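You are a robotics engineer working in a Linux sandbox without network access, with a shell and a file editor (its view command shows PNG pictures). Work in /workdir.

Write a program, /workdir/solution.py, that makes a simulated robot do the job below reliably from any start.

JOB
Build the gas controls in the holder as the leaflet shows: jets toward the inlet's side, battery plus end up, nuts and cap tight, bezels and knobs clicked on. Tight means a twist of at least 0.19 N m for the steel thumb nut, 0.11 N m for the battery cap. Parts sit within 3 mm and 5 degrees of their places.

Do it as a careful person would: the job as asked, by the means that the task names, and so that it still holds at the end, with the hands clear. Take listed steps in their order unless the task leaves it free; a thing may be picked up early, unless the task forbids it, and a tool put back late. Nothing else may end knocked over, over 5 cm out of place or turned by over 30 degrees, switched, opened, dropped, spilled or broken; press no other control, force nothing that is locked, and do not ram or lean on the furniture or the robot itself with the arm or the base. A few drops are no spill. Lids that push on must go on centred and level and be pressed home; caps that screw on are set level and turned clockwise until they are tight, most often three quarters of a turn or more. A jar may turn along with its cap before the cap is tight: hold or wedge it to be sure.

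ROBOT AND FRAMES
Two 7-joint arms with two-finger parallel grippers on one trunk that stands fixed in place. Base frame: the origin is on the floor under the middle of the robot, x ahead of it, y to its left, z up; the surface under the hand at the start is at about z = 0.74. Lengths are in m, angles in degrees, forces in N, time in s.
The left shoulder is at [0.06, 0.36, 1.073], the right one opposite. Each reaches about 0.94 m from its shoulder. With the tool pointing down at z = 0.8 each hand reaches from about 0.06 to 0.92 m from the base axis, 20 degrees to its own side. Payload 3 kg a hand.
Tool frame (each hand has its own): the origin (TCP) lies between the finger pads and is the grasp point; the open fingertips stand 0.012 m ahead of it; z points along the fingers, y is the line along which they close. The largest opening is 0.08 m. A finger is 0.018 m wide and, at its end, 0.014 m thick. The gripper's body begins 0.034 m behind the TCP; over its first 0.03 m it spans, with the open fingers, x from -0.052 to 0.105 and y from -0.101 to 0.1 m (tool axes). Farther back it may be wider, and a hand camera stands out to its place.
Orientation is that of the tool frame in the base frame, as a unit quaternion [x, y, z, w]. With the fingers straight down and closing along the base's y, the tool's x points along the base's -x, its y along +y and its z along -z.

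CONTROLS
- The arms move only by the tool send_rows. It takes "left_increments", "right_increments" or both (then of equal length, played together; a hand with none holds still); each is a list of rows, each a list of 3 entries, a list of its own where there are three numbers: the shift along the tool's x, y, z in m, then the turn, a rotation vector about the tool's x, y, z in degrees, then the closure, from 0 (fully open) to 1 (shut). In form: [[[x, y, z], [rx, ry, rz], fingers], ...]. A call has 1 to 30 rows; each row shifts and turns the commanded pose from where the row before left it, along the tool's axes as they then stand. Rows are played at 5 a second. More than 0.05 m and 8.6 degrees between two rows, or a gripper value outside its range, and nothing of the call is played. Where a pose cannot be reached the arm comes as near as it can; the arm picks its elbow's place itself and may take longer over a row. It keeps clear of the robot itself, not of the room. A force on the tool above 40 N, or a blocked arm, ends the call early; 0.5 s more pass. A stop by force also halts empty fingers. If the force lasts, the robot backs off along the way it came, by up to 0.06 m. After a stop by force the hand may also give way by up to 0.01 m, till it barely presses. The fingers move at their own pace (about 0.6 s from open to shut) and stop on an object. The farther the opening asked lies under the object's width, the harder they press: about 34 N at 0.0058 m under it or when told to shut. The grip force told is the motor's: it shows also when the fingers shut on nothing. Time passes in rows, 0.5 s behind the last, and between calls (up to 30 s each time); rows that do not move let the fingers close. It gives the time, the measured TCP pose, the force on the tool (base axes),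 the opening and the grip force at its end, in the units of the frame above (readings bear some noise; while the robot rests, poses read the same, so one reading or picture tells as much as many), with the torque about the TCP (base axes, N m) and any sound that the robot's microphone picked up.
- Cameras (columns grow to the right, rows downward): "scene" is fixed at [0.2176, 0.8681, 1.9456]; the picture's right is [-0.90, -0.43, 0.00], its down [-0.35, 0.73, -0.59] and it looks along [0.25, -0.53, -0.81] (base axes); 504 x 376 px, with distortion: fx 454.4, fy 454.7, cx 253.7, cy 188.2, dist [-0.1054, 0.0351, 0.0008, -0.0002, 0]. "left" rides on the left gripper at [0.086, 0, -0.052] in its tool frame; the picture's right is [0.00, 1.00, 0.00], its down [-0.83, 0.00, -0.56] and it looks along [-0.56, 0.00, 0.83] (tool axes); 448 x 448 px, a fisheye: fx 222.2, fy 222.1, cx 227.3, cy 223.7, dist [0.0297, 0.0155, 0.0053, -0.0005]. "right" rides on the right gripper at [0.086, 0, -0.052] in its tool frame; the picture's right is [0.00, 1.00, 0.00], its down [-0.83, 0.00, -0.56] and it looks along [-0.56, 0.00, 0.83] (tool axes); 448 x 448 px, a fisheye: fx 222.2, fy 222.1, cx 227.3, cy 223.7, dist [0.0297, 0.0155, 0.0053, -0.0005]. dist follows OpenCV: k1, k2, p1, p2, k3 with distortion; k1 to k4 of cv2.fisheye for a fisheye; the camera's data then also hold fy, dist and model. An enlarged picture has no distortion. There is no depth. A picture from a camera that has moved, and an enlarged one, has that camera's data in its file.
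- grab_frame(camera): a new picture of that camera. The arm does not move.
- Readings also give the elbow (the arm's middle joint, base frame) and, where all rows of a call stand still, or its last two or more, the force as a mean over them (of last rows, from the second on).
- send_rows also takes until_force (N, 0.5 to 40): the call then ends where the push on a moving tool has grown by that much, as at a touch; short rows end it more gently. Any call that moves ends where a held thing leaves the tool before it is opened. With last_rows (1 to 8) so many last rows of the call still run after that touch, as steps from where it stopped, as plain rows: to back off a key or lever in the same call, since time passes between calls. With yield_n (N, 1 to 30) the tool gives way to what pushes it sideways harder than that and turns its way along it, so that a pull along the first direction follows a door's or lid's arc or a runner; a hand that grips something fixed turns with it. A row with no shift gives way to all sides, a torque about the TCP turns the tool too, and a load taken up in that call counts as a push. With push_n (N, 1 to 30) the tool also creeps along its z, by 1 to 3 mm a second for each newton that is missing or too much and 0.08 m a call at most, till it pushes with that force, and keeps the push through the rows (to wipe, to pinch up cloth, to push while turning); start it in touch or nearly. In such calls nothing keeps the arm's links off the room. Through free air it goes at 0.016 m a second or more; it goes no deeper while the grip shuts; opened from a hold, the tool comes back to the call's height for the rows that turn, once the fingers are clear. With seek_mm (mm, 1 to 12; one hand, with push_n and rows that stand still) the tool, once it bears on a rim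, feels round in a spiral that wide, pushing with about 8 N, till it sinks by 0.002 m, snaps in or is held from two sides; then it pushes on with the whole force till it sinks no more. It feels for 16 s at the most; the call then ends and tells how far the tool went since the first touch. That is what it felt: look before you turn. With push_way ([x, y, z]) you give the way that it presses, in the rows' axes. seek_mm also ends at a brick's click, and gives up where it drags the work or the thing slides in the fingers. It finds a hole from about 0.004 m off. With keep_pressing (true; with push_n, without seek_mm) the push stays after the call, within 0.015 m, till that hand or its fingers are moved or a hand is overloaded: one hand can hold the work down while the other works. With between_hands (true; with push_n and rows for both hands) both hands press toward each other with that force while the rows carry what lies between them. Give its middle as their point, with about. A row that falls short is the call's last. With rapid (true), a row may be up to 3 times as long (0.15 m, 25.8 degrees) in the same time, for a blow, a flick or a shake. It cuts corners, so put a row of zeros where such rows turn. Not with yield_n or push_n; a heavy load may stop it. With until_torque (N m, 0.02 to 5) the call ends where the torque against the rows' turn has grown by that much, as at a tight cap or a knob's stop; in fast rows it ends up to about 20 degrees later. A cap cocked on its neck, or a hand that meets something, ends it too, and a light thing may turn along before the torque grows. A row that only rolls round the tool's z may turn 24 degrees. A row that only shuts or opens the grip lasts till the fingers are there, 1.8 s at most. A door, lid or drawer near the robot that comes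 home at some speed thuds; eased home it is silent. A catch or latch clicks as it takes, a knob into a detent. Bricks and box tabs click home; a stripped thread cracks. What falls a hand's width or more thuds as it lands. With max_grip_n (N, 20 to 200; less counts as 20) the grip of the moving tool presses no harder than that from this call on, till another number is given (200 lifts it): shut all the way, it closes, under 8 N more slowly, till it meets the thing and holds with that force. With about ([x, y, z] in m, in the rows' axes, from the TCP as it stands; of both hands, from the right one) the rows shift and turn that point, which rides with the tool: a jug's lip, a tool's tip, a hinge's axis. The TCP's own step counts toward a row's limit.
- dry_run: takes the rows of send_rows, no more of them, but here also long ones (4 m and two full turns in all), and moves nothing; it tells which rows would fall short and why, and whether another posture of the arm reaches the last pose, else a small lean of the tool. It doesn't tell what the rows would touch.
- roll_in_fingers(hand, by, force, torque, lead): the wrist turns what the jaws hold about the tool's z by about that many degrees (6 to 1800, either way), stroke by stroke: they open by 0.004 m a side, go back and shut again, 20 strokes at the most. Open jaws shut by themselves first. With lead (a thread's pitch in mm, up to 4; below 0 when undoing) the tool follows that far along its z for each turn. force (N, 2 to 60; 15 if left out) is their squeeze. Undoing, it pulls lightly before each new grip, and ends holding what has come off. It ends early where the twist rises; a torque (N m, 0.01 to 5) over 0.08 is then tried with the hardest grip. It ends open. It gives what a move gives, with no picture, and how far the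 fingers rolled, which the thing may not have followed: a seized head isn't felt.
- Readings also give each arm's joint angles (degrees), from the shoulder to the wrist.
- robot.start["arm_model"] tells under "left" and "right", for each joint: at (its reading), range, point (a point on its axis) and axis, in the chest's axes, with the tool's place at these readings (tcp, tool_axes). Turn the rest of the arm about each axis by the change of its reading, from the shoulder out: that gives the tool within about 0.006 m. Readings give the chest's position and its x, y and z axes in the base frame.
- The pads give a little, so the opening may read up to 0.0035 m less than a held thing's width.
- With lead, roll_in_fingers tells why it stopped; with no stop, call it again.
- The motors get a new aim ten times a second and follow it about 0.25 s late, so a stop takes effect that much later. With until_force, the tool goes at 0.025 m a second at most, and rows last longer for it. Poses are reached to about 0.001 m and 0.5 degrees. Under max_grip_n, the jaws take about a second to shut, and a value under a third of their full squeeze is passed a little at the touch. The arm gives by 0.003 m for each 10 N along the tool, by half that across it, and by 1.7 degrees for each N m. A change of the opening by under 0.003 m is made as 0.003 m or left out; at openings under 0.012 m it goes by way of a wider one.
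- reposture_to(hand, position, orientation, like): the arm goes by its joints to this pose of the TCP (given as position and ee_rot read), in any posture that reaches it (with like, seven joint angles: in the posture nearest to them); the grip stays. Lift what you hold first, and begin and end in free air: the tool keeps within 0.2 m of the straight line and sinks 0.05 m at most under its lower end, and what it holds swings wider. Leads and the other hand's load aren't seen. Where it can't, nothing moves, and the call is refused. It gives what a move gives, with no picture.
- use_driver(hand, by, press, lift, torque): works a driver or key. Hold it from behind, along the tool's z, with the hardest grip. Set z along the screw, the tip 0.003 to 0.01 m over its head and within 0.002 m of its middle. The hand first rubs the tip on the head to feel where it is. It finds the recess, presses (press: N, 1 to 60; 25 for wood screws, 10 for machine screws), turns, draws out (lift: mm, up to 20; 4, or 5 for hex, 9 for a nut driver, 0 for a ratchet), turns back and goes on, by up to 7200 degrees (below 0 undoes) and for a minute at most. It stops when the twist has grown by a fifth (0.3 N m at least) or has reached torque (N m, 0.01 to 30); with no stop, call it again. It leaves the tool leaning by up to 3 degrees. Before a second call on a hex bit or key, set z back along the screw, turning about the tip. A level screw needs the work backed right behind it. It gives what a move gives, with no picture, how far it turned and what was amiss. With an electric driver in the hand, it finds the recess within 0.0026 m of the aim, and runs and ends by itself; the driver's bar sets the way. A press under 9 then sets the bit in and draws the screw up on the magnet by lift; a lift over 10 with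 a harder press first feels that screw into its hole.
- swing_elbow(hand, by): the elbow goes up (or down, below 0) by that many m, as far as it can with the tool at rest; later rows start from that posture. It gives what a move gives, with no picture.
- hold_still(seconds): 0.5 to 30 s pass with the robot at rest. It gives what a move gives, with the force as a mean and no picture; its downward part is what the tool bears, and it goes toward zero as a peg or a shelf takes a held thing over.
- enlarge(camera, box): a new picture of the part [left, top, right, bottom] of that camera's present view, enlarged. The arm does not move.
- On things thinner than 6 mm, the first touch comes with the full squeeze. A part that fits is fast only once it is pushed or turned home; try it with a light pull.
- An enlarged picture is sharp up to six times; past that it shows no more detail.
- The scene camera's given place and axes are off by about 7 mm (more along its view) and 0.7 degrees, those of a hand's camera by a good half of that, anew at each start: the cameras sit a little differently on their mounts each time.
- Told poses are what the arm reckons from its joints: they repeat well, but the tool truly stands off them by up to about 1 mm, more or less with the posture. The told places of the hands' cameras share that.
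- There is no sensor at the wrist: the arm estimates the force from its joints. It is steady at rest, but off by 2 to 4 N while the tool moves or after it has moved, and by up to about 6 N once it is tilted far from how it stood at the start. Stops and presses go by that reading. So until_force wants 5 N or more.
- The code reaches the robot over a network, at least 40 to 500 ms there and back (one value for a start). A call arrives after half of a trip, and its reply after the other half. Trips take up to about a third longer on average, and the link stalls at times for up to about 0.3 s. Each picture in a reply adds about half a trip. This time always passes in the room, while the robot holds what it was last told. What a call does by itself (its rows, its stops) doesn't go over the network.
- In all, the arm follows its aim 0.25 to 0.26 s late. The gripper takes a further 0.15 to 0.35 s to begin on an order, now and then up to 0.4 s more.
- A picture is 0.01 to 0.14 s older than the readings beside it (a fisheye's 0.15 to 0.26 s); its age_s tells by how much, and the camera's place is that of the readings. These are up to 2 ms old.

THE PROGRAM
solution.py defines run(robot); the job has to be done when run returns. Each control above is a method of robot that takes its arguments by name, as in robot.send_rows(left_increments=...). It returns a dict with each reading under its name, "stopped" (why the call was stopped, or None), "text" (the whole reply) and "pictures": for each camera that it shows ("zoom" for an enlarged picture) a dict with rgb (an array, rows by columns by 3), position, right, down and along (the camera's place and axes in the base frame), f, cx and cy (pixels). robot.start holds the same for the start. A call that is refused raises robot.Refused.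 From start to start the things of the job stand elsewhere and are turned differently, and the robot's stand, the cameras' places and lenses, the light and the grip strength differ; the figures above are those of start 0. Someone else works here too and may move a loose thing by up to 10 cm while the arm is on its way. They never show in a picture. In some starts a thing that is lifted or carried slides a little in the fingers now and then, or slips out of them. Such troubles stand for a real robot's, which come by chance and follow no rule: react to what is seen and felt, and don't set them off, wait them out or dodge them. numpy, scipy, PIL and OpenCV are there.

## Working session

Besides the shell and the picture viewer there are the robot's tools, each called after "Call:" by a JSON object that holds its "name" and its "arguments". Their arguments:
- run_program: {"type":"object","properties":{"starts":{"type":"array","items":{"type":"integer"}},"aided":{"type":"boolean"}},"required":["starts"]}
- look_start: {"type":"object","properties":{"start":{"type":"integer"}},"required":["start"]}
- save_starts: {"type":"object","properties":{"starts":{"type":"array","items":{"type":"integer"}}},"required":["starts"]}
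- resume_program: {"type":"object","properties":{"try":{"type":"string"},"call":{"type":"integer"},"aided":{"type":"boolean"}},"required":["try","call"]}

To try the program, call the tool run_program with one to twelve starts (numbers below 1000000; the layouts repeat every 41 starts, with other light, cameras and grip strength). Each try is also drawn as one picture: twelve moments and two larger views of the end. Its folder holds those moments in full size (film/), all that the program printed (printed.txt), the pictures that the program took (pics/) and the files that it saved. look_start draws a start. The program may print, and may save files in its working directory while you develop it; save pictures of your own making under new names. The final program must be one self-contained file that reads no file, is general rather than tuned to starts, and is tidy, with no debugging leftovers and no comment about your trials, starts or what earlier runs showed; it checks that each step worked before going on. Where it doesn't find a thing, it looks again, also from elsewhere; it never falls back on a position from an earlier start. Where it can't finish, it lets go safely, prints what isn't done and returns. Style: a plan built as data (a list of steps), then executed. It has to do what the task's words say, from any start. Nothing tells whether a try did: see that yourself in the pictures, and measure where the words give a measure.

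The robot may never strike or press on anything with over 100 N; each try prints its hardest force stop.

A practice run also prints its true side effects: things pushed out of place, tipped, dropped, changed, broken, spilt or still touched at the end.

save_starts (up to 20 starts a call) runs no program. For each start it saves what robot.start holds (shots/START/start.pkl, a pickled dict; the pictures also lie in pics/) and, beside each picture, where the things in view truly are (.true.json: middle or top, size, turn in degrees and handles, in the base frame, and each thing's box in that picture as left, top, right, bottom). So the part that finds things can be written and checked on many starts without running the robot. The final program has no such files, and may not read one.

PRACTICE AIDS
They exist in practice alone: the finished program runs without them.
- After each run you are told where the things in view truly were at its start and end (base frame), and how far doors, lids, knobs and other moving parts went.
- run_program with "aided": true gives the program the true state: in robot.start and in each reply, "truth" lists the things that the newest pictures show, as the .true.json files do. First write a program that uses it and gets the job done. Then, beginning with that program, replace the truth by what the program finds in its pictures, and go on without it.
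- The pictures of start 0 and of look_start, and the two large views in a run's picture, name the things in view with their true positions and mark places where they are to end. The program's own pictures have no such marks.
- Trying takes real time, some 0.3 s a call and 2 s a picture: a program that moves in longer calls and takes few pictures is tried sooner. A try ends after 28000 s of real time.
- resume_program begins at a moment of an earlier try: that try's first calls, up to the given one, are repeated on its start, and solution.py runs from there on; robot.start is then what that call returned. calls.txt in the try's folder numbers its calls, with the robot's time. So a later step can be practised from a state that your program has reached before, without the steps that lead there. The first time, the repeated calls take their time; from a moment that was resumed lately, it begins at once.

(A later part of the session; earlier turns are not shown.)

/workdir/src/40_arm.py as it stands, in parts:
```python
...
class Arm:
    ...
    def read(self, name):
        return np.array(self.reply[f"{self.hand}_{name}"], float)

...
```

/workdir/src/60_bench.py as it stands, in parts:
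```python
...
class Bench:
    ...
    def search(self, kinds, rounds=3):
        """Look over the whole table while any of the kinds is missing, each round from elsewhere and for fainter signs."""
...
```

```bash
cd /workdir; cat > dev/warn.py <<'E'
import sys,re,glob
for d in sys.argv[1:]:
  for f in sorted(glob.glob(f'/workdir/runs/{d}*/full.txt')):
    print('#',f.split('/')[-2]); L=open(f).read().split('\n'); cur=''; rel=0
    for l in L:
        w=False
        if l.startswith('=='):
            cur=' '.join(l.split()[2:5]); rel+='relocate' in l
            m=re.search(r'cost ([\d.]+)',l); w=float(m[1])>8
        elif l.startswith('missing'): w=l!='missing []'
        elif re.match(r'\d+ (measure|aim|load)',l):
            s=float(re.search(r'sup ([\d.]+)',l)[1]); w=s<0.45
            if ' load ' in l:
                v=[float(x) for x in re.findall(r'-?\d+\.?\d*',l[l.index(' d '):])]; w|=max(map(abs,v[:3]))>2.5 or max(map(abs,v[3:5]))>3
            if ' aim ' in l:
                v=[float(x) for x in re.findall(r'-?\d+\.?\d*',l[l.index('aim'):])]; w|=max(map(abs,v[:3]))>2.2
        elif re.match(r'\d+ (seek|p28|p35|undo|TROUBLE|pull)',l): w=True
        elif re.match(r'\d+ placed',l):
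            v=[float(x) for x in re.findall(r'-?\d+\.?\d*',l[l.index('['):])]; w=max(map(abs,v[:3]))>(2.4 if 'battery' in l else 1.5)
        elif re.match(r'[a-z]+( \d)?: ',l): w=True
        if w: print('  ',f'[{cur}]',re.sub(r' +',' ',l)[:170])
    print('   relocations',rel)
E
./py dev/warn.py 027
```

```text
# 027_start14
   [fit valve 3] 258 load gap 7.6 sup 0.52 d [-1.61 -0.19 0.74] [-0. 3.35 0.6 ]
   [fit spacer 2] 313 TROUBLE ['advance', 'fit_in', '<genexpr>', 'insert', 'travel', 'move']
   [fit spacer 2] spacer 2: the left hand did not get there (stopped in row 17 (left hand): the held thing left the tool; the commanded pose is now the measured one)
   [relocate spacer right] == 347 relocate spacer right cost 12.9 from [ 0.379 -0.143 0.747] tilt 89 hold [-10. 0.3 25.2] slant 65.0 yaw 119 lean 24 -> [ 0.386 -0.139 0.768] yaw 30 lean 54
   [relocate spacer right] 360 load gap 13.9 sup 0.83 d [0.12 0.16 1.58] [-0. 4.35 -0.6 ]
   [relocate battery right] 514 TROUBLE ['advance', '<genexpr>', 'relocate', 'put_down', 'travel', 'move']
   [relocate battery right] battery: the right hand did not get there (stopped in row 24 (right hand): the held thing left the tool; the commanded pose is now the measured one)
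   [relocate battery left] == 537 relocate battery left cost 15.1 from [0.65 0.047 0.748] tilt 91 hold [-10. 0.4 24.9] slant 130.0 yaw 27 lean 39 -> [ 0.384 -0.152 0.757] yaw -63 lean 39
   [relocate battery left] 549 load gap 12.8 sup 0.69 d [ 0.56 -0.11 -0.61] [-0. 3.26 0.14]
   [relocate battery right] == 557 relocate battery right cost 11.6 from [ 0.383 -0.153 0.747] tilt 90 hold [-10. 0.4 42.1] slant -40.0 yaw 117 lean 50 -> [0.384 0.088 0.782] yaw 120 lean 40
   [fit bezel 2] 699 p28 at [ 0.69 -0.02 0.49] F [-1.9 0.3 1.4] T [-0.25 -0.18 0. ] gap 0.0146 ['heard: snap', 'stop 17 (right hand): fo']
   [fit bezel 3] 730 p28 at [ 0.95 -0.42 0.67] F [-1.2 -0.6 3.3] T [-0.06 -0.1 0.1 ] gap 0.0149 ['heard: snap', 'stop 15 (right hand): fo']
   [fit knob 2] 777 TROUBLE ['advance', 'fit_in', 'take', 'move']
   [fit knob 2] knob 2: the right hand did not get there (stopped in row 9 (right hand): the held thing left the tool; the commanded pose is now the measured one)
   [relocate knob right] == 823 relocate knob right cost 9.9 from [ 0.654 -0.567 0.753] tilt 180 hold [-0. -0. 3.] slant 150.0 yaw 69 lean 30 -> [ 0.388 -0.168 0.762] yaw 30 lean 51
   [relocate knob left] == 843 relocate knob left cost 8.2 from [ 0.38 -0.172 0.758] tilt 90 hold [ 0. 0. 15.] slant 80.0 yaw 30 lean 10 -> [0.379 0.156 0.762] yaw -30 lean 53
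   [relocate knob left] 855 TROUBLE ['advance', '<genexpr>', 'relocate', 'put_down', 'travel', 'move']
   [relocate knob left] knob 3: the left hand did not get there (stopped in row 4 (left hand): the held thing left the tool; the commanded pose is now the measured one)
   [relocate knob left] == 865 relocate knob left cost 10.4 from [ 0.355 -0.161 0.752] tilt 177 hold [0.1 0.1 3. ] slant 160.0 yaw -33 lean 17 -> [0.387 0.151 0.763] yaw -30 lean 52
   [relocate knob right] 908 measure knob [ 0.3848 -0.1746 0.741 ] tilt 16.5 sup 0.15 like 0.82 [ 1.92 -8.92 -12.23] mm [-16.35 -2.2 4.76] deg
   [fit knob 3] 933 load gap 36.2 sup 0.62 d [ 0.3 -0.11 4.54] [-0.05 -0.67 -0.65]
   [fit knob 3] 947 p28 at [ 0.74 -0.85 -0.84] F [0.6 1. 2.7] T [ 0.04 -0.2 0.17] gap 0.0153 ['heard: snap', 'stop 20 (left hand): for']
   relocations 10
# 027_start24
   [relocate valve right] == 169 relocate valve right cost 10.5 from [0.693 0.132 0.752] tilt 90 hold [-5.5 0. 42. ] slant 65.0 yaw 107 lean 25 -> [0.398 0.073 0.798] yaw 60 lean 53
   [relocate nut left] == 192 relocate nut left cost 9.8 from [0.542 0.052 0.748] tilt 0 hold [-0. 0. 19.5] slant 20.0 yaw -7 lean 20 -> [0.409 0.218 0.76 ] yaw -30 lean 20
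   [fit valve 2] 298 seek False at [-0.78 1.28 0.11] F [ 2.9 -1.9 6.2] T [0.55 0.18 0.02] gap 0.0064 ['the left tool went since']
   [relocate nut left] == 499 relocate nut left cost 14.4 from [0.379 0.038 0.752] tilt 90 hold [-10. 0.6 9.5] slant -40.0 yaw -55 lean 50 -> [0.431 0.067 0.756] yaw -0 lean 16
   [fit bezel 2] 689 p28 at [ 0.12 -0.3 0.88] F [-0.6 0.7 1.2] T [-0.15 0.12 -0.02] gap 0.0151 ['heard: snap', 'stop 15 (right hand): fo']
   [relocate knob right] == 800 relocate knob right cost 14.4 from [ 0.666 -0.076 0.76 ] tilt 89 hold [-5.8 5.5 6.2] slant 60.0 yaw -173 lean 29 -> [ 0.389 -0.169 0.758] yaw 30 lean 33
   [relocate knob right] 823 measure knob [ 0.3807 -0.1795 0.74 ] tilt 23.6 sup 0.24 like 0.58 [ 16.33 -2.17 -12.65] mm [-19.44 -19.12 104.74] deg
   relocations 9
# 027_start27
   [relocate valve left] 263 measure valve [0.9373 0.3365 0.7777] tilt 0.3 sup 0.43 like 0.89 [ 0.42 -0.3 -0.41] mm [ 0.24 -0.11 0.01] deg
   [relocate knob right] 378 TROUBLE ['advance', 'pull_nearer', '<genexpr>', 'relocate', 'put_down', 'travel', 'move']
   [relocate knob right] strip: the right hand did not get there (stopped in row 7 (right hand): the held thing left the tool; the commanded pose is now the measured one)
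   [relocate knob left] 398 load gap 26.5 sup 0.40 d [0.03 0.36 1.22] [-0.41 9.35 -0.43]
   [relocate knob left] 406 pull [ 0.8612 -0.1071 0.7796] 19.999999999999993
   [relocate knob left] 418 pulled at [-38.77 0.56 -3.95] F [6.7 0.1 8.5] T [0.13 0.2 0.23] gap 0.0 []
   [fit battery right] 567 seek True at [0.94 1.46 8.45] F [-0.9 0.9 0.6] T [-0.06 -0.09 -0.05] gap 0.0133 ['the right tool went sinc', 'stop 5 (right hand): it ']
   [fit bezel 2] 676 seek True at [-1.37 -0.67 1.41] F [3. 2.2 0.2] T [0.03 0.07 0.17] gap 0.0472 ['the right tool went sinc', 'stop 5 (right hand): it ']
   [fit bezel 3] 707 seek True at [0.39 1.9 1.67] F [ 0.3 -2. 2. ] T [0.11 0.04 0.05] gap 0.0468 ['the right tool went sinc', 'stop 5 (right hand): it ']
   [fit knob 2] 787 TROUBLE ['advance', 'fit_in', '<genexpr>', 'insert', 'travel', 'move']
   [fit knob 2] knob 2: the right hand did not get there (stopped in row 9 (right hand): the held thing left the tool; the commanded pose is now the measured one)
   [relocate knob right] 813 measure knob [ 0.4725 -0.0833 0.755 ] tilt 7.3 sup 0.44 like 0.90 [12.88 7.6 1.32] mm [ 6.9 -2.6 -22.68] deg
   relocations 9
# 027_start8
   [fit manifold right] 184 seek False at [-0.81 -0.45 0.14] F [ 8.7 0.8 -3.6] T [0.27 0.02 0.62] gap 0.0202 ['the right tool went sinc']
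   [relocate spacer right] == 325 relocate spacer right cost 12.7 from [ 0.429 -0.033 0.747] tilt 89 hold [-10. 0.6 25.2] slant 65.0 yaw 122 lean 24 -> [ 0.436 -0.029 0.768] yaw 30 lean 54
   [fit strip left] 403 load gap 22.3 sup 0.73 d [-7.71 0.18 1.42] [-0.75 -2.73 -3.54]
   [fit bezel 1] 565 p28 at [0.13 0.09 0.82] F [ 0.4 -0.7 1.1] T [ 0.06 -0.06 -0.11] gap 0.0148 ['heard: snap', 'stop 13 (right hand): fo']
   [fit bezel 2] 588 seek True at [-1.47 -0.23 2.01] F [ 3. 0.3 -0.8] T [ 0.12 -0.09 0.05] gap 0.0463 ['the right tool went sinc', 'stop 5 (right hand): it ']
   [fit bezel 3] 628 p28 at [0.83 0.33 0.34] F [-0.5 -2.6 4.2] T [ 0.18 0.06 -0.01] gap 0.0151 ['heard: snap', 'stop 18 (left hand): for']
   relocations 4
```

```bash
cd /workdir; for r in 027_start27 027_start8 027_start24; do grep -B6 -A1 " seek " runs/$r/full.txt | grep -v "grasp\|measure\|MARK" | cut -c1-150; echo; done; grep -h -A7 "fit bezel" runs/02[237]*/full.txt | grep " press at" | cut -c1-60 | awk '{printf "%s | ", $0}' | sed 's/press at//g; s/F \[[^|]*|/|/g'
```

```text
549 aim [ 0.52 -1.4  -0.22] mm [0. 0. 0.] deg sup 0.69
561 load gap 13.3 sup 0.74 d [ 0.44  0.05 -0.2 ] [  0.82  -0.13 -11.05]
565 entry at [ 0.04  0.46 41.15] F [ 1.2  1.1 -0.7] T [-0.1   0.03  0.22] gap 0.0133 []
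566 press at [ 0.14 -0.04 38.35] F [0.6 0.3 0.4] T [-0.04  0.08  0.08] gap 0.0133 ['stop 5 (right hand): for']
567 seek True at [0.94 1.46 8.45] F [-0.9  0.9  0.6] T [-0.06 -0.09 -0.05] gap 0.0133 ['the right tool went sinc', 'stop 5 (right hand): it ']
--
658 aim [ 0.17 -0.68  0.02] mm [0. 0. 0.] deg sup 0.94
670 load gap 47.2 sup 0.65 d [ 0.61  0.33 -0.46] [-0.41 -0.22 -7.23]
674 entry at [ 0.13 -0.87  6.61] F [ 2.   0.7 -0.6] T [-0.05  0.26  0.14] gap 0.0472 []
675 press at [ 0.33 -0.17  3.61] F [1.2 0.4 0. ] T [0.06 0.06 0.29] gap 0.0472 ['stop 6 (right hand): for']
676 seek True at [-1.37 -0.67  1.41] F [3.  2.2 0.2] T [0.03 0.07 0.17] gap 0.0472 ['the right tool went sinc', 'stop 5 (right hand): it ']
684 p20 at [ 0.05 -0.82  1.04] F [0.7 0.3 1.9] T [-0.03  0.27  0.04] gap 0.0152 ['heard: snap', 'stop 19 (right hand): fo']
--
689 aim [ 0.74 -0.29  0.02] mm [0. 0. 0.] deg sup 0.83
701 load gap 46.8 sup 0.63 d [ 0.38  0.35 -0.54] [-0.46  0.15 -5.23]
705 entry at [0.39 0.2  6.07] F [1.2 1.9 0.2] T [-0.06  0.22  0.26] gap 0.0468 []
706 press at [1.09 0.5  4.87] F [1.  1.9 0.4] T [-0.06  0.16  0.12] gap 0.0468 ['stop 6 (right hand): for']
707 seek True at [0.39 1.9  1.67] F [ 0.3 -2.   2. ] T [0.11 0.04 0.05] gap 0.0468 ['the right tool went sinc', 'stop 5 (right hand): it ']
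715 p20 at [0.52 0.7  0.89] F [2.3 0.4 0.7] T [ 0.06  0.29 -0.1 ] gap 0.0152 ['heard: snap', 'stop 19 (right hand): fo']

174 load gap 19.9 sup 0.73 d [0.53 0.18 0.26] [-0.22 -0.46 -0.12]
178 load gap 19.9 sup 0.77 d [ 0.09 -0.02  0.05] [-0.12 -0.03  0.03]
182 entry at [ 0.29  0.85 18.04] F [-0.7 -1.4 -2.7] T [ 0.08 -0.13  0.1 ] gap 0.0199 []
183 press at [ 0.69 -0.15 11.54] F [-2.1 -1.6 -2.2] T [ 0.02 -0.17  0.05] gap 0.0199 ['stop 7 (right hand): for']
184 seek False at [-0.81 -0.45  0.14] F [ 8.7  0.8 -3.6] T [0.27 0.02 0.62] gap 0.0202 ['the right tool went sinc']
--
570 aim [ 0.01 -0.53 -0.12] mm [0. 0. 0.] deg sup 0.89
582 load gap 46.5 sup 0.65 d [ 0.37  0.29 -0.61] [-0.   -0.09  0.05]
586 entry at [-0.07 -0.73  6.41] F [ 0.5 -2.   0.1] T [ 0.24 -0.12  0.03] gap 0.0465 []
587 press at [0.03 0.27 3.31] F [ 1.  -2.2 -0.1] T [ 0.35 -0.04  0.03] gap 0.0465 ['stop 6 (right hand): for']
588 seek True at [-1.47 -0.23  2.01] F [ 3.   0.3 -0.8] T [ 0.12 -0.09  0.05] gap 0.0463 ['the right tool went sinc', 'stop 5 (right hand): it ']
596 p20 at [ 0.29 -0.18  0.9 ] F [ 0.4 -0.7  1. ] T [ 0.03 -0.08  0.06] gap 0.0149 ['heard: snap', 'stop 18 (right hand): fo']

280 aim [-0.14 -0.09  0.4 ] mm [0. 0. 0.] deg sup 0.77
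292 load gap 6.4 sup 0.66 d [ 0.49  0.13 -0.25] [ 0.   -0.01 -0.41]
296 entry at [ 0.22 -0.52 15.81] F [-0.4 -1.9 -3. ] T [ 0.34  0.05 -0.12] gap 0.0064 []
297 press at [ 0.12 -0.32  7.51] F [ 0.6 -1.4  0.1] T [ 0.14  0.16 -0.19] gap 0.0064 ['stop 7 (left hand): forc']
298 seek False at [-0.78  1.28  0.11] F [ 2.9 -1.9  6.2] T [0.55 0.18 0.02] gap 0.0064 ['the left tool went since']

583  [-0.06  0.15  1.41] | 614  [0.11 0.4  0.99] | 665  [0.12 0.49 1.49] | 595  [0.09 0.45 1.3 ] | 625  [-0.71 -0.24  1.52] | 678  [-0.58 -0.04  4.79] | 687  [0.11 0.48 1.31] | 740  [-0.22 -0.26  1.44] | 798  [ 0.45 -0.31  1.66] | 659  [ 0.14 -0.09  2.03] | 690  [0.15 0.24 1.88] | 721  [0.29 0.11 1.82] | 629  [ 0.44 -0.43  1.86] | 680  [-0.    0.1   1.96] | 731  [-0.02  0.04  1.94] | 644  [ 0.08 -0.    1.42] | 675  [ 0.33 -0.17  3.61] | 706  [1.09 0.5  4.87] | 556  [-0.11  0.14  1.57] | 587  [0.03 0.27 3.31] | 619  [ 0.58 -0.03  1.11] | 
```

Call:
{"name": "run_program", "arguments": {"starts": [0,2,3,4,6,7,9,11,12,13,15,16]}}

```text
start 0: the program ran to its end; ended at 1753 s after 727 calls; force stops 0; side effects: none; picture: runs/028_start0/film.png
truly, at the start (base frame, m): gas manifold middle [0.75, 0.1, 0.774], turned -91.0 degrees; control strip middle [0.85, 0.124, 0.762], turned -91.0 degrees; gas valve middle [0.582, 0.19, 0.779], turned -75.0 degrees; gas valve middle [0.569, 0.381, 0.779], turned -159.0 degrees; gas valve middle [0.841, 0.397, 0.779], turned -25.0 degrees; white spacer middle [0.748, 0.559, 0.758], turned -175.0 degrees; white spacer middle [0.615, 0.399, 0.772], turned 92.0 degrees; teal battery middle [0.474, -0.168, 0.765], turned 164.0 degrees; black bezel middle [0.584, -0.202, 0.751], turned 80.0 degrees; small silver knob middle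 [0.587, -0.406, 0.753], turned -74.0 degrees; black bezel middle [0.626, -0.277, 0.761], turned -7.0 degrees; small silver knob middle [0.695, -0.196, 0.767], turned -172.0 degrees; black bezel middle [0.586, -0.062, 0.75], turned 46.0 degrees; small silver knob middle [0.711, -0.37, 0.76], turned 170.0 degrees; steel thumb nut middle [0.673, 0.557, 0.747], turned 66.0 degrees; steel thumb nut middle [0.603, 0.562, 0.747], turned 17.0 degrees
truly, at the end (base frame, m): gas manifold middle [0.651, 0.088, 0.801], turned -90.0 degrees; control strip middle [0.639, 0.088, 0.827], turned -90.0 degrees; gas valve middle [0.651, 0.193, 0.812], turned -90.0 degrees; gas valve middle [0.651, 0.033, 0.812], turned -90.0 degrees; gas valve middle [0.651, 0.113, 0.812], turned -90.0 degrees; white spacer middle [0.638, -0.073, 0.805], turned 91.0 degrees; white spacer middle [0.639, 0.248, 0.805], turned 179.0 degrees; teal battery middle [0.638, -0.026, 0.835], turned 121.0 degrees; black bezel middle [0.638, 0.033, 0.828], turned -14.0 degrees; small silver knob middle [0.639, 0.113, 0.85], turned -91.0 degrees; black bezel middle [0.639, 0.113, 0.828], turned 70.0 degrees; small silver knob middle [0.639, 0.193, 0.85], turned -92.0 degrees; black bezel middle [0.639, 0.193, 0.828], turned 58.0 degrees; small silver knob middle [0.639, 0.033, 0.85], turned -90.0 degrees; steel thumb nut middle [0.639, 0.248, 0.833], turned -102.0 degrees; steel thumb nut middle [0.639, -0.072, 0.833], turned -127.0 degrees
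built 17 real 2538 154 manifold: no way to take a manifold was found

start 2: the program ran to its end; ended at 1832 s after 685 calls; force stops 0; side effects: none; picture: runs/028_start2/film.png
truly, at the start (base frame, m): gas manifold middle [0.644, 0.054, 0.774], turned -92.0 degrees; control strip middle [0.753, 0.019, 0.762], turned -91.0 degrees; gas valve middle [0.737, 0.381, 0.779], turned -87.0 degrees; gas valve middle [0.465, 0.264, 0.779], turned -176.0 degrees; gas valve middle [0.484, 0.386, 0.779], turned -70.0 degrees; white spacer middle [0.656, 0.256, 0.758], turned -163.0 degrees; white spacer middle [0.607, 0.538, 0.758], turned 88.0 degrees; teal battery middle [0.586, -0.069, 0.765], turned -3.0 degrees; black bezel middle [0.559, -0.307, 0.761], turned 118.0 degrees; small silver knob middle [0.576, -0.461, 0.753], turned -143.0 degrees; black bezel middle [0.441, -0.051, 0.747], turned -81.0 degrees; small silver knob middle [0.505, -0.459, 0.753], turned 63.0 degrees; black bezel middle [0.705, -0.425, 0.755], turned 55.0 degrees; small silver knob middle [0.456, -0.313, 0.753], turned 133.0 degrees; steel thumb nut middle [0.746, 0.3, 0.747], turned 62.0 degrees; steel thumb nut middle [0.51, 0.464, 0.761], turned -4.0 degrees
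truly, at the end (base frame, m): gas manifold middle [0.551, 0.037, 0.801], turned -90.0 degrees; control strip middle [0.539, 0.037, 0.827], turned -90.0 degrees; gas valve middle [0.552, 0.141, 0.812], turned -90.0 degrees; gas valve middle [0.552, -0.019, 0.812], turned -90.0 degrees; gas valve middle [0.552, 0.061, 0.812], turned -90.0 degrees; white spacer middle [0.539, -0.124, 0.805], turned 123.0 degrees; white spacer middle [0.539, 0.196, 0.805], turned 162.0 degrees; teal battery middle [0.538, -0.077, 0.835], turned -40.0 degrees; black bezel middle [0.539, 0.142, 0.828], turned -154.0 degrees; small silver knob middle [0.54, 0.141, 0.85], turned -91.0 degrees; black bezel middle [0.539, 0.062, 0.828], turned -7.0 degrees; small silver knob middle [0.54, -0.019, 0.85], turned -89.0 degrees; black bezel middle [0.538, -0.018, 0.828], turned -120.0 degrees; small silver knob middle [0.54, 0.061, 0.85], turned -92.0 degrees; steel thumb nut middle [0.539, 0.197, 0.833], turned -43.0 degrees; steel thumb nut middle [0.539, -0.123, 0.833], turned -135.0 degrees
built 17 real 2432

start 3: the program ran to its end; ended at 2431 s after 993 calls; force stops 0; side effects: none; picture: runs/028_start3/film.png
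truly, at the start (base frame, m): gas manifold middle [0.653, 0.007, 0.774], turned -91.0 degrees; control strip middle [0.755, 0.017, 0.762], turned -89.0 degrees; gas valve middle [0.481, 0.225, 0.771], turned 19.0 degrees; gas valve middle [0.576, 0.187, 0.791], turned 156.0 degrees; gas valve middle [0.468, 0.097, 0.771], turned 35.0 degrees; white spacer middle [0.47, 0.419, 0.758], turned -54.0 degrees; white spacer middle [0.616, 0.495, 0.758], turned -147.0 degrees; teal battery middle [0.418, -0.154, 0.765], turned 138.0 degrees; black bezel middle [0.466, -0.44, 0.747], turned 161.0 degrees; small silver knob middle [0.646, -0.507, 0.753], turned 130.0 degrees; black bezel middle [0.538, -0.106, 0.759], turned -37.0 degrees; small silver knob middle [0.493, -0.519, 0.753], turned -3.0 degrees; black bezel middle [0.593, -0.39, 0.761], turned 63.0 degrees; small silver knob middle [0.783, -0.344, 0.753], turned -61.0 degrees; steel thumb nut middle [0.748, 0.306, 0.747], turned 146.0 degrees; steel thumb nut middle [0.552, 0.042, 0.759], turned 131.0 degrees
truly, at the end (base frame, m): gas manifold middle [0.551, -0.012, 0.801], turned -90.0 degrees; control strip middle [0.539, -0.013, 0.827], turned -90.0 degrees; gas valve middle [0.551, 0.013, 0.812], turned -90.0 degrees; gas valve middle [0.551, -0.067, 0.812], turned -90.0 degrees; gas valve middle [0.552, 0.093, 0.812], turned -90.0 degrees; white spacer middle [0.539, -0.172, 0.805], turned -62.0 degrees; white spacer middle [0.539, 0.147, 0.805], turned 110.0 degrees; teal battery middle [0.538, -0.127, 0.835], turned -168.0 degrees; black bezel middle [0.539, -0.068, 0.828], turned 175.0 degrees; small silver knob middle [0.539, 0.013, 0.85], turned -90.0 degrees; black bezel middle [0.539,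 0.012, 0.828], turned 9.0 degrees; small silver knob middle [0.539, -0.067, 0.85], turned -91.0 degrees; black bezel middle [0.54, 0.092, 0.828], turned 152.0 degrees; small silver knob middle [0.54, 0.093, 0.85], turned -92.0 degrees; steel thumb nut middle [0.539, -0.172, 0.833], turned 24.0 degrees; steel thumb nut middle [0.539, 0.148, 0.833], turned 166.0 degrees
built 17 real 3318 183 manifold: the right hand did not get there (stopped in row 6 (right hand): the held thing left the t; 295 valve 3: the right hand did not get there (out of reach); 414 spacer 2: the left hand did not get there (stopped in row 9 (left hand): the held thing left the too; 546 nut 1: the right hand did not get there (stopped in row 6 (right hand): the held thing left the t; 693 cap: the cap was not gripped; 708 cap: the cap is not where it was; 713 cap: the cap has to be taken another way

start 4: the program ran to its end; ended at 1874 s after 798 calls; force stops 0; side effects: none; picture: runs/028_start4/film.png
truly, at the start (base frame, m): gas manifold middle [0.7, 0.182, 0.774], turned -88.0 degrees; control strip middle [0.791, 0.129, 0.762], turned -92.0 degrees; gas valve middle [0.617, 0.606, 0.779], turned -59.0 degrees; gas valve middle [0.595, 0.384, 0.793], turned 124.0 degrees; gas valve middle [0.741, 0.623, 0.779], turned -33.0 degrees; white spacer middle [0.731, 0.483, 0.772], turned -37.0 degrees; white spacer middle [0.821, 0.488, 0.758], turned 115.0 degrees; teal battery middle [0.65, -0.35, 0.765], turned -93.0 degrees; black bezel middle [0.59, -0.349, 0.747], turned -67.0 degrees; small silver knob middle [0.609, -0.085, 0.767], turned 176.0 degrees; black bezel middle [0.773, -0.155, 0.751], turned -47.0 degrees; small silver knob middle [0.588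, 0.072, 0.765], turned -93.0 degrees; black bezel middle [0.759, -0.317, 0.756], turned 10.0 degrees; small silver knob middle [0.561, -0.183, 0.767], turned 15.0 degrees; steel thumb nut middle [0.528, 0.484, 0.747], turned 28.0 degrees; steel thumb nut middle [0.682, 0.614, 0.747], turned 176.0 degrees
truly, at the end (base frame, m): gas manifold middle [0.601, 0.138, 0.801], turned -90.0 degrees; control strip middle [0.589, 0.137, 0.827], turned -90.0 degrees; gas valve middle [0.602, 0.243, 0.812], turned -90.0 degrees; gas valve middle [0.601, 0.163, 0.812], turned -91.0 degrees; gas valve middle [0.601, 0.083, 0.812], turned -90.0 degrees; white spacer middle [0.588, -0.023, 0.805], turned -125.0 degrees; white spacer middle [0.59, 0.297, 0.805], turned -160.0 degrees; teal battery middle [0.588, 0.023, 0.835], turned -10.0 degrees; black bezel middle [0.59, 0.242, 0.828], turned 20.0 degrees; small silver knob middle [0.609, -0.085, 0.767], turned 176.0 degrees; black bezel middle [0.773, -0.155, 0.751], turned -47.0 degrees; small silver knob middle [0.438, 0.115, 0.753], turned -91.0 degrees; black bezel middle [0.759, -0.317, 0.756], turned 10.0 degrees; small silver knob middle [0.561, -0.183, 0.767], turned 15.0 degrees; steel thumb nut middle [0.589, 0.298, 0.833], turned -103.0 degrees; steel thumb nut middle [0.589, -0.022, 0.833], turned 23.0 degrees
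Traceback (most recent call last):
  File "solution.py", line 1010, in move
    raise Trouble(f"the {self.hand} hand did not get there ({stopped or 'out of reach'})")
<run_path>.Trouble: the right hand did not get there (out of reach)

During handling of the above exception, another exception occurred:

Traceback (most recent call last):
  File "solution.py", line 2164, in g
    if len(DEV['troubles']) - DEV['base'] >= 4: raise SystemError('too many troubles')
                                                ^^^^^^^^^^^^^^^^^^^^^^^^^^^^^^^^^^^^^^
SystemError: too many troubles
built 12 real 2599 236 valve 2: the left hand did not get there (stopped in row 3 (left hand): the held thing left the too; 430 strip: the left hand did not get there (stopped in row 8 (left hand): the held thing left the too; 656 bezel 1: the bezel was not gripped; 683 bezel 1: the bezel is not where it was; 705 bezel 1: the right hand did not get there (stopped in row 8 (right hand): the held thing left the t; 766 bezel 2: the right hand did not get there (out of reach); 777 bezel 2: the right hand did not get there (out of reach); 787 bezel 2: the right hand did not get there (out of reach); 798 bezel 2: the right hand did not get there (out of reach)

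start 6: the program ran to its end; ended at 2447 s after 999 calls; force stops 0; side effects: none; picture: runs/028_start6/film.png
truly, at the start (base frame, m): gas manifold middle [0.737, 0.029, 0.774], turned -96.0 degrees; control strip middle [0.835, 0.061, 0.762], turned -93.0 degrees; gas valve middle [0.782, 0.211, 0.766], turned 17.0 degrees; gas valve middle [0.727, 0.354, 0.793], turned 126.0 degrees; gas valve middle [0.551, 0.467, 0.752], turned 177.0 degrees; white spacer middle [0.562, 0.314, 0.758], turned -177.0 degrees; white spacer middle [0.587, 0.356, 0.747], turned 91.0 degrees; teal battery middle [0.56, -0.021, 0.765], turned -21.0 degrees; black bezel middle [0.597, -0.252, 0.761], turned 54.0 degrees; small silver knob middle [0.737, -0.214, 0.767], turned -58.0 degrees; black bezel middle [0.627, -0.052, 0.759], turned -140.0 degrees; small silver knob middle [0.698, -0.467, 0.753], turned -85.0 degrees; black bezel middle [0.532, -0.384, 0.747], turned 87.0 degrees; small silver knob middle [0.803, -0.206, 0.76], turned -170.0 degrees; steel thumb nut middle [0.813, 0.506, 0.747], turned 155.0 degrees; steel thumb nut middle [0.652, 0.252, 0.752], turned -10.0 degrees
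truly, at the end (base frame, m): gas manifold middle [0.651, 0.038, 0.801], turned -90.0 degrees; control strip middle [0.639, 0.038, 0.827], turned -90.0 degrees; gas valve middle [0.652, 0.063, 0.812], turned -90.0 degrees; gas valve middle [0.651, 0.143, 0.812], turned -90.0 degrees; gas valve middle [0.651, -0.017, 0.812], turned -90.0 degrees; white spacer middle [0.639, 0.198, 0.805], turned 78.0 degrees; white spacer middle [0.639, -0.122, 0.805], turned -8.0 degrees; teal battery middle [0.639, -0.075, 0.835], turned -96.0 degrees; black bezel middle [0.639, -0.017, 0.828], turned 132.0 degrees; small silver knob middle [0.64, 0.063, 0.85], turned -91.0 degrees; black bezel middle [0.64, 0.143, 0.828], turned -76.0 degrees; small silver knob middle [0.639, 0.143, 0.85], turned -92.0 degrees; black bezel middle [0.639, 0.063, 0.828], turned 174.0 degrees; small silver knob middle [0.639, -0.017, 0.85], turned -91.0 degrees; steel thumb nut middle [0.639, 0.198, 0.833], turned 22.0 degrees; steel thumb nut middle [0.639, -0.122, 0.833], turned 137.0 degrees
built 17 real 3253 265 valve 2: the right hand did not get there (stopped in row 5 (right hand): the held thing left the t; 342 valve 3: the left hand did not get there (stopped in row 15 (left hand): the held thing left the to; 439 spacer 2: the spacer was not gripped; 457 spacer 2: the spacer is not where it was; 554 strip: it does not go in; 650 nut 2: the left hand did not get there (stopped in row 4 (left hand): the held thing left the too; 947 knob 3: the knob has to be taken another way

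start 7: the program ran to its end; ended at 2164 s after 963 calls; force stops 0; side effects: none; picture: runs/028_start7/film.png
truly, at the start (base frame, m): gas manifold middle [0.628, 0.174, 0.774], turned -86.0 degrees; control strip middle [0.724, 0.137, 0.762], turned -90.0 degrees; gas valve middle [0.577, 0.642, 0.752], turned -123.0 degrees; gas valve middle [0.727, 0.605, 0.779], turned -97.0 degrees; gas valve middle [0.743, 0.353, 0.771], turned -132.0 degrees; white spacer middle [0.53, 0.208, 0.77], turned -173.0 degrees; white spacer middle [0.57, 0.655, 0.758], turned -133.0 degrees; teal battery middle [0.794, -0.131, 0.765], turned -1.0 degrees; black bezel middle [0.559, -0.072, 0.761], turned 44.0 degrees; small silver knob middle [0.701, -0.089, 0.767], turned 124.0 degrees; black bezel middle [0.443, -0.135, 0.747], turned -69.0 degrees; small silver knob middle [0.626, -0.208, 0.767], turned 164.0 degrees; black bezel middle [0.522, 0.097, 0.759], turned -95.0 degrees; small silver knob middle [0.537, -0.254, 0.767], turned 39.0 degrees; steel thumb nut middle [0.488, 0.427, 0.747], turned -51.0 degrees; steel thumb nut middle [0.49, 0.363, 0.747], turned 146.0 degrees
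truly, at the end (base frame, m): gas manifold middle [0.551, 0.136, 0.801], turned -90.0 degrees; control strip middle [0.539, 0.137, 0.827], turned -90.0 degrees; gas valve middle [0.551, 0.081, 0.812], turned -92.0 degrees; gas valve middle [0.551, 0.241, 0.812], turned -91.0 degrees; gas valve middle [0.551, 0.161, 0.812], turned -91.0 degrees; white spacer middle [0.539, -0.024, 0.805], turned -129.0 degrees; white spacer middle [0.539, 0.296, 0.805], turned 101.0 degrees; teal battery middle [0.794, -0.131, 0.765], turned -1.0 degrees; black bezel middle [0.462, 0.064, 0.747], turned 90.0 degrees; small silver knob middle [0.701, -0.089, 0.767], turned 124.0 degrees; black bezel middle [0.443, -0.135, 0.747], turned -69.0 degrees; small silver knob middle [0.626, -0.208, 0.767], turned 164.0 degrees; black bezel middle [0.36, 0.058, 0.747], turned -77.0 degrees; small silver knob middle [0.537, -0.254, 0.767], turned 39.0 degrees; steel thumb nut middle [0.926, 0.774, 0.753], turned 177.0 degrees; steel thumb nut middle [0.539, 0.296, 0.833], turned -49.0 degrees
FAILED nut 2
built 8 real 3091 214 manifold: the spacer has to be taken another way; 267 manifold: the manifold has to be taken another way; 390 valve 3: the valve has to be taken another way; 528 strip: the right hand did not get there (stopped in row 11 (right hand): the held thing left the ; 605 nut 1: it does not screw on; 683 nut 1: the nut has to be taken another way; 692 nut 1: the nut has to be taken another way

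start 9: the program ran to its end; ended at 1901 s after 752 calls; force stops 0; side effects: none; picture: runs/028_start9/film.png
truly, at the start (base frame, m): gas manifold middle [0.622, 0.113, 0.774], turned -92.0 degrees; control strip middle [0.747, 0.144, 0.762], turned -92.0 degrees; gas valve middle [0.606, 0.506, 0.793], turned -20.0 degrees; gas valve middle [0.632, 0.65, 0.779], turned 30.0 degrees; gas valve middle [0.768, 0.366, 0.779], turned 6.0 degrees; white spacer middle [0.763, 0.438, 0.758], turned 176.0 degrees; white spacer middle [0.744, 0.474, 0.758], turned -115.0 degrees; teal battery middle [0.63, -0.363, 0.765], turned 56.0 degrees; black bezel middle [0.49, 0.098, 0.75], turned 169.0 degrees; small silver knob middle [0.446, 0.01, 0.753], turned -121.0 degrees; black bezel middle [0.752, -0.158, 0.747], turned -7.0 degrees; small silver knob middle [0.439, -0.065, 0.753], turned -104.0 degrees; black bezel middle [0.444, -0.232, 0.747], turned -31.0 degrees; small silver knob middle [0.513, -0.106, 0.767], turned 82.0 degrees; steel thumb nut middle [0.476, 0.411, 0.747], turned -40.0 degrees; steel thumb nut middle [0.536, 0.159, 0.759], turned 12.0 degrees
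truly, at the end (base frame, m): gas manifold middle [0.551, 0.138, 0.801], turned -90.0 degrees; control strip middle [0.538, 0.137, 0.827], turned -90.0 degrees; gas valve middle [0.551, 0.243, 0.812], turned -90.0 degrees; gas valve middle [0.551, 0.163, 0.812], turned -90.0 degrees; gas valve middle [0.551, 0.082, 0.812], turned -90.0 degrees; white spacer middle [0.539, 0.298, 0.805], turned -77.0 degrees; white spacer middle [0.539, -0.023, 0.805], turned 143.0 degrees; teal battery middle [0.538, 0.023, 0.835], turned 148.0 degrees; black bezel middle [0.538, 0.162, 0.828], turned -72.0 degrees; small silver knob middle [0.539, 0.163, 0.85], turned -92.0 degrees; black bezel middle [0.538, 0.242, 0.828], turned 68.0 degrees; small silver knob middle [0.539, 0.243, 0.85], turned -92.0 degrees; black bezel middle [0.538, 0.082, 0.828], turned -63.0 degrees; small silver knob middle [0.539, 0.082, 0.85], turned -91.0 degrees; steel thumb nut middle [0.539, 0.298, 0.833], turned -175.0 degrees; steel thumb nut middle [0.539, -0.022, 0.833], turned 29.0 degrees
built 17 real 2566 429 nut 1: the nut was not gripped; 442 nut 1: the nut is not where it was

start 11: the program ran to its end; ended at 3002 s after 1159 calls; force stops 0; side effects: none; picture: runs/028_start11/film.png
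truly, at the start (base frame, m): gas manifold middle [0.635, 0.089, 0.774], turned -89.0 degrees; control strip middle [0.736, 0.128, 0.762], turned -88.0 degrees; gas valve middle [0.444, 0.253, 0.779], turned -31.0 degrees; gas valve middle [0.741, 0.464, 0.779], turned -65.0 degrees; gas valve middle [0.436, 0.088, 0.752], turned 7.0 degrees; white spacer middle [0.693, 0.587, 0.758], turned -154.0 degrees; white spacer middle [0.484, 0.271, 0.747], turned 98.0 degrees; teal battery middle [0.337, -0.14, 0.765], turned 34.0 degrees; black bezel middle [0.547, -0.377, 0.751], turned 0.0 degrees; small silver knob middle [0.741, -0.315, 0.753], turned 63.0 degrees; black bezel middle [0.478, -0.05, 0.747], turned -19.0 degrees; small silver knob middle [0.547, -0.171, 0.767], turned 88.0 degrees; black bezel middle [0.472, -0.147, 0.747], turned -178.0 degrees; small silver knob middle [0.776, -0.202, 0.753], turned -90.0 degrees; steel thumb nut middle [0.554, 0.181, 0.759], turned 21.0 degrees; steel thumb nut middle [0.646, 0.596, 0.747], turned 123.0 degrees
truly, at the end (base frame, m): gas manifold middle [0.551, 0.088, 0.801], turned -90.0 degrees; control strip middle [0.539, 0.087, 0.827], turned -90.0 degrees; gas valve middle [0.552, 0.193, 0.812], turned -90.0 degrees; gas valve middle [0.552, 0.113, 0.812], turned -90.0 degrees; gas valve middle [0.551, 0.033, 0.812], turned -90.0 degrees; white spacer middle [0.539, -0.073, 0.805], turned 92.0 degrees; white spacer middle [0.54, 0.248, 0.805], turned -30.0 degrees; teal battery middle [0.538, -0.026, 0.835], turned 4.0 degrees; black bezel middle [0.538, 0.032, 0.828], turned -180.0 degrees; small silver knob middle [0.54, 0.113, 0.85], turned -89.0 degrees; black bezel middle [0.539, 0.192, 0.828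], turned 54.0 degrees; small silver knob middle [0.539, 0.033, 0.85], turned -89.0 degrees; black bezel middle [0.539, 0.112, 0.828], turned -102.0 degrees; small silver knob middle [0.54, 0.193, 0.85], turned -91.0 degrees; steel thumb nut middle [0.539, 0.248, 0.833], turned 56.0 degrees; steel thumb nut middle [0.539, -0.072, 0.833], turned -17.0 degrees
built 17 real 3764 249 valve 1: the left hand did not get there (stopped in row 6 (left hand): the held thing left the too; 304 valve 2: the left hand did not get there (stopped in row 4 (left hand): the held thing left the too; 438 spacer 1: the left hand did not get there (stopped in row 5 (left hand): the held thing left the too; 501 spacer 1: the spacer has to be taken another way; 587 spacer 2: the spacer was not gripped; 600 spacer 2: the spacer is not where it was; 743 strip: the left hand did not get there (stopped in row 8 (left hand): the held thing left the too

start 12: the program ran to its end; ended at 1926 s after 785 calls; force stops 0; side effects: none; picture: runs/028_start12/film.png
truly, at the start (base frame, m): gas manifold middle [0.655, 0.06, 0.774], turned -91.0 degrees; control strip middle [0.752, 0.083, 0.762], turned -90.0 degrees; gas valve middle [0.674, 0.561, 0.779], turned -69.0 degrees; gas valve middle [0.734, 0.512, 0.779], turned -178.0 degrees; gas valve middle [0.449, 0.331, 0.779], turned 71.0 degrees; white spacer middle [0.598, 0.283, 0.747], turned 90.0 degrees; white spacer middle [0.783, 0.366, 0.758], turned 163.0 degrees; teal battery middle [0.373, -0.265, 0.765], turned -175.0 degrees; black bezel middle [0.49, -0.183, 0.751], turned 25.0 degrees; small silver knob middle [0.51, 0.047, 0.765], turned -55.0 degrees; black bezel middle [0.649, -0.328, 0.761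], turned 132.0 degrees; small silver knob middle [0.569, -0.176, 0.767], turned -19.0 degrees; black bezel middle [0.437, -0.074, 0.747], turned -92.0 degrees; small silver knob middle [0.766, -0.183, 0.753], turned 74.0 degrees; steel thumb nut middle [0.555, 0.555, 0.747], turned 58.0 degrees; steel thumb nut middle [0.595, 0.08, 0.752], turned -102.0 degrees
truly, at the end (base frame, m): gas manifold middle [0.551, 0.088, 0.801], turned -90.0 degrees; control strip middle [0.539, 0.087, 0.827], turned -90.0 degrees; gas valve middle [0.552, 0.193, 0.812], turned -90.0 degrees; gas valve middle [0.552, 0.112, 0.812], turned -90.0 degrees; gas valve middle [0.552, 0.032, 0.812], turned -90.0 degrees; white spacer middle [0.54, -0.073, 0.805], turned -162.0 degrees; white spacer middle [0.54, 0.248, 0.805], turned 74.0 degrees; black bezel middle [0.539, 0.032, 0.828], turned -65.0 degrees; small silver knob middle [0.54, 0.193, 0.85], turned -90.0 degrees; black bezel middle [0.539, 0.192, 0.828], turned -139.0 degrees; small silver knob middle [0.54, 0.112, 0.85], turned -90.0 degrees; black bezel middle [0.539, 0.112, 0.828], turned -33.0 degrees; small silver knob middle [0.54, 0.032, 0.85], turned -88.0 degrees; steel thumb nut middle [0.539, 0.248, 0.833], turned -117.0 degrees; steel thumb nut middle [0.539, -0.072, 0.833], turned 101.0 degrees; battery cap middle [0.539, -0.027, 0.855], turned -25.0 degrees
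built 17 real 2590

start 13: the program ran to its end; ended at 2255 s after 822 calls; force stops 0; side effects: none; picture: runs/028_start13/film.png
truly, at the start (base frame, m): gas manifold middle [0.623, 0.07, 0.774], turned -93.0 degrees; control strip middle [0.735, 0.035, 0.762], turned -92.0 degrees; gas valve middle [0.444, 0.17, 0.752], turned 37.0 degrees; gas valve middle [0.73, 0.441, 0.779], turned -103.0 degrees; gas valve middle [0.659, 0.439, 0.793], turned -36.0 degrees; white spacer middle [0.687, 0.494, 0.758], turned 47.0 degrees; white spacer middle [0.545, 0.256, 0.758], turned -160.0 degrees; teal battery middle [0.49, -0.157, 0.765], turned -37.0 degrees; black bezel middle [0.59, -0.381, 0.761], turned 10.0 degrees; small silver knob middle [0.724, -0.22, 0.761], turned 101.0 degrees; black bezel middle [0.535, -0.454, 0.747], turned -90.0 degrees; small silver knob middle [0.754, -0.278, 0.753], turned -168.0 degrees; black bezel middle [0.621, -0.453, 0.747], turned -89.0 degrees; small silver knob middle [0.488, -0.035, 0.76], turned -61.0 degrees; steel thumb nut middle [0.535, 0.083, 0.759], turned -19.0 degrees; steel thumb nut middle [0.454, 0.32, 0.747], turned 122.0 degrees
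truly, at the end (base frame, m): gas manifold middle [0.551, 0.037, 0.801], turned -90.0 degrees; control strip middle [0.539, 0.037, 0.827], turned -90.0 degrees; gas valve middle [0.551, -0.019, 0.812], turned -90.0 degrees; gas valve middle [0.552, 0.142, 0.812], turned -90.0 degrees; gas valve middle [0.552, 0.061, 0.812], turned -90.0 degrees; white spacer middle [0.54, 0.197, 0.805], turned -123.0 degrees; white spacer middle [0.539, -0.123, 0.805], turned -117.0 degrees; teal battery middle [0.538, -0.078, 0.835], turned 38.0 degrees; black bezel middle [0.54, 0.142, 0.828], turned 100.0 degrees; small silver knob middle [0.539, -0.019, 0.85], turned -91.0 degrees; black bezel middle [0.539, -0.018, 0.828], turned 61.0 degrees; small silver knob middle [0.54, 0.142, 0.85], turned -91.0 degrees; black bezel middle [0.539, 0.062, 0.828], turned 60.0 degrees; small silver knob middle [0.54, 0.061, 0.85], turned -92.0 degrees; steel thumb nut middle [0.539, 0.197, 0.833], turned -107.0 degrees; steel thumb nut middle [0.539, -0.123, 0.833], turned 127.0 degrees
built 17 real 2913 413 strip: the knob was not gripped; 427 strip: the knob is not where it was

start 15: the program ran to its end; ended at 1782 s after 786 calls; force stops 0; side effects: none; picture: runs/028_start15/film.png
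truly, at the start (base frame, m): gas manifold middle [0.422, 0.069, 0.774], turned 103.0 degrees; control strip middle [0.778, 0.04, 0.762], turned -87.0 degrees; gas valve middle [0.671, 0.124, 0.779], turned 137.0 degrees; gas valve middle [0.599, 0.532, 0.779], turned -92.0 degrees; gas valve middle [0.671, 0.035, 0.779], turned -122.0 degrees; white spacer middle [0.717, 0.489, 0.758], turned 28.0 degrees; white spacer middle [0.716, 0.537, 0.758], turned -19.0 degrees; teal battery middle [0.431, -0.248, 0.765], turned 61.0 degrees; black bezel middle [0.501, -0.173, 0.747], turned -62.0 degrees; small silver knob middle [0.846, -0.264, 0.753], turned 13.0 degrees; black bezel middle [0.536, -0.461, 0.747], turned 56.0 degrees; small silver knob middle [0.595, -0.391, 0.767], turned -12.0 degrees; black bezel middle [0.765, -0.185, 0.756], turned -31.0 degrees; small silver knob middle [0.678, -0.431, 0.76], turned 57.0 degrees; steel thumb nut middle [0.779, 0.516, 0.747], turned -159.0 degrees; steel thumb nut middle [0.782, 0.438, 0.747], turned 174.0 degrees
truly, at the end (base frame, m): gas manifold middle [0.601, 0.037, 0.801], turned -90.0 degrees; control strip middle [0.588, 0.037, 0.827], turned -90.0 degrees; gas valve middle [0.602, -0.019, 0.812], turned -90.0 degrees; gas valve middle [0.602, 0.062, 0.812], turned -90.0 degrees; gas valve middle [0.602, 0.142, 0.812], turned -90.0 degrees; white spacer middle [0.59, -0.124, 0.805], turned -156.0 degrees; white spacer middle [0.589, 0.197, 0.805], turned 55.0 degrees; black bezel middle [0.589, 0.142, 0.828], turned 15.0 degrees; small silver knob middle [0.59, 0.142, 0.85], turned -92.0 degrees; black bezel middle [0.588, 0.062, 0.828], turned 145.0 degrees; small silver knob middle [0.59, 0.062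, 0.85], turned -91.0 degrees; black bezel middle [0.588, -0.018, 0.828], turned 19.0 degrees; small silver knob middle [0.59, -0.019, 0.85], turned -89.0 degrees; steel thumb nut middle [0.589, 0.197, 0.833], turned 75.0 degrees; steel thumb nut middle [0.589, -0.123, 0.833], turned 50.0 degrees; battery cap middle [0.588, -0.077, 0.855], turned -155.0 degrees
built 17 real 2438

start 16: the program ran to its end; ended at 2235 s after 882 calls; force stops 1, the hardest at 40 N; side effects: none; picture: runs/028_start16/film.png
truly, at the start (base frame, m): gas manifold middle [0.751, 0.073, 0.774], turned -89.0 degrees; control strip middle [0.836, 0.063, 0.762], turned -89.0 degrees; gas valve middle [0.649, 0.386, 0.793], turned 17.0 degrees; gas valve middle [0.665, 0.168, 0.791], turned -117.0 degrees; gas valve middle [0.877, 0.442, 0.752], turned -158.0 degrees; white spacer middle [0.784, 0.298, 0.758], turned 56.0 degrees; white spacer middle [0.818, 0.571, 0.758], turned -41.0 degrees; teal battery middle [0.835, -0.173, 0.765], turned 13.0 degrees; black bezel middle [0.536, 0.005, 0.747], turned -34.0 degrees; small silver knob middle [0.854, -0.297, 0.759], turned -89.0 degrees; black bezel middle [0.77, -0.164, 0.761], turned 165.0 degrees; small silver knob middle [0.626, 0.031, 0.765], turned -148.0 degrees; black bezel middle [0.545, -0.319, 0.747], turned 98.0 degrees; small silver knob middle [0.899, -0.187, 0.753], turned -101.0 degrees; steel thumb nut middle [0.669, 0.555, 0.747], turned 127.0 degrees; steel thumb nut middle [0.554, 0.412, 0.747], turned -106.0 degrees
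truly, at the end (base frame, m): gas manifold middle [0.651, 0.087, 0.801], turned -90.0 degrees; control strip middle [0.639, 0.087, 0.827], turned -90.0 degrees; gas valve middle [0.651, 0.111, 0.812], turned -90.0 degrees; gas valve middle [0.651, 0.192, 0.812], turned -90.0 degrees; gas valve middle [0.651, 0.032, 0.812], turned -90.0 degrees; white spacer middle [0.64, -0.073, 0.805], turned -39.0 degrees; white spacer middle [0.639, 0.246, 0.805], turned 34.0 degrees; teal battery middle [0.638, -0.027, 0.835], turned 88.0 degrees; black bezel middle [0.639, 0.112, 0.828], turned 36.0 degrees; small silver knob middle [0.639, 0.111, 0.85], turned -92.0 degrees; black bezel middle [0.639, 0.192, 0.828], turned -119.0 degrees; small silver knob middle [0.43, -0.081, 0.759], turned -59.0 degrees; black bezel middle [0.638, 0.032, 0.828], turned -174.0 degrees; small silver knob middle [0.639, 0.192, 0.85], turned -91.0 degrees; steel thumb nut middle [0.639, -0.073, 0.833], turned -13.0 degrees; steel thumb nut middle [0.639, 0.247, 0.833], turned 138.0 degrees
Traceback (most recent call last):
  File "solution.py", line 1388, in plan_route
    raise Trouble(f"no clear way for the {arm.hand} hand")
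<run_path>.Trouble: no clear way for the right hand

During handling of the above exception, another exception occurred:

Traceback (most recent call last):
  File "solution.py", line 2164, in g
    if len(DEV['troubles']) - DEV['base'] >= 4: raise SystemError('too many troubles')
                                                ^^^^^^^^^^^^^^^^^^^^^^^^^^^^^^^^^^^^^^
SystemError: too many troubles
built 16 real 2911 324 valve 3: the left hand did not get there (stopped in row 24 (left hand): the force on the tool pass; 326 : the left hand did not get there (stopped in row 21 (left hand): the held thing left the to; 622 bezel 2: the right hand met something; 641 bezel 2: the bezel is not where it was; 720 knob 1: the left hand did not get there (stopped in row 5 (left hand): the held thing left the too; 882 knob 3: no clear way for the right hand; 882 knob 3: no clear way for the right hand; 882 knob 3: no clear way for the right hand; 882 knob 3: no clear way for the right hand
```

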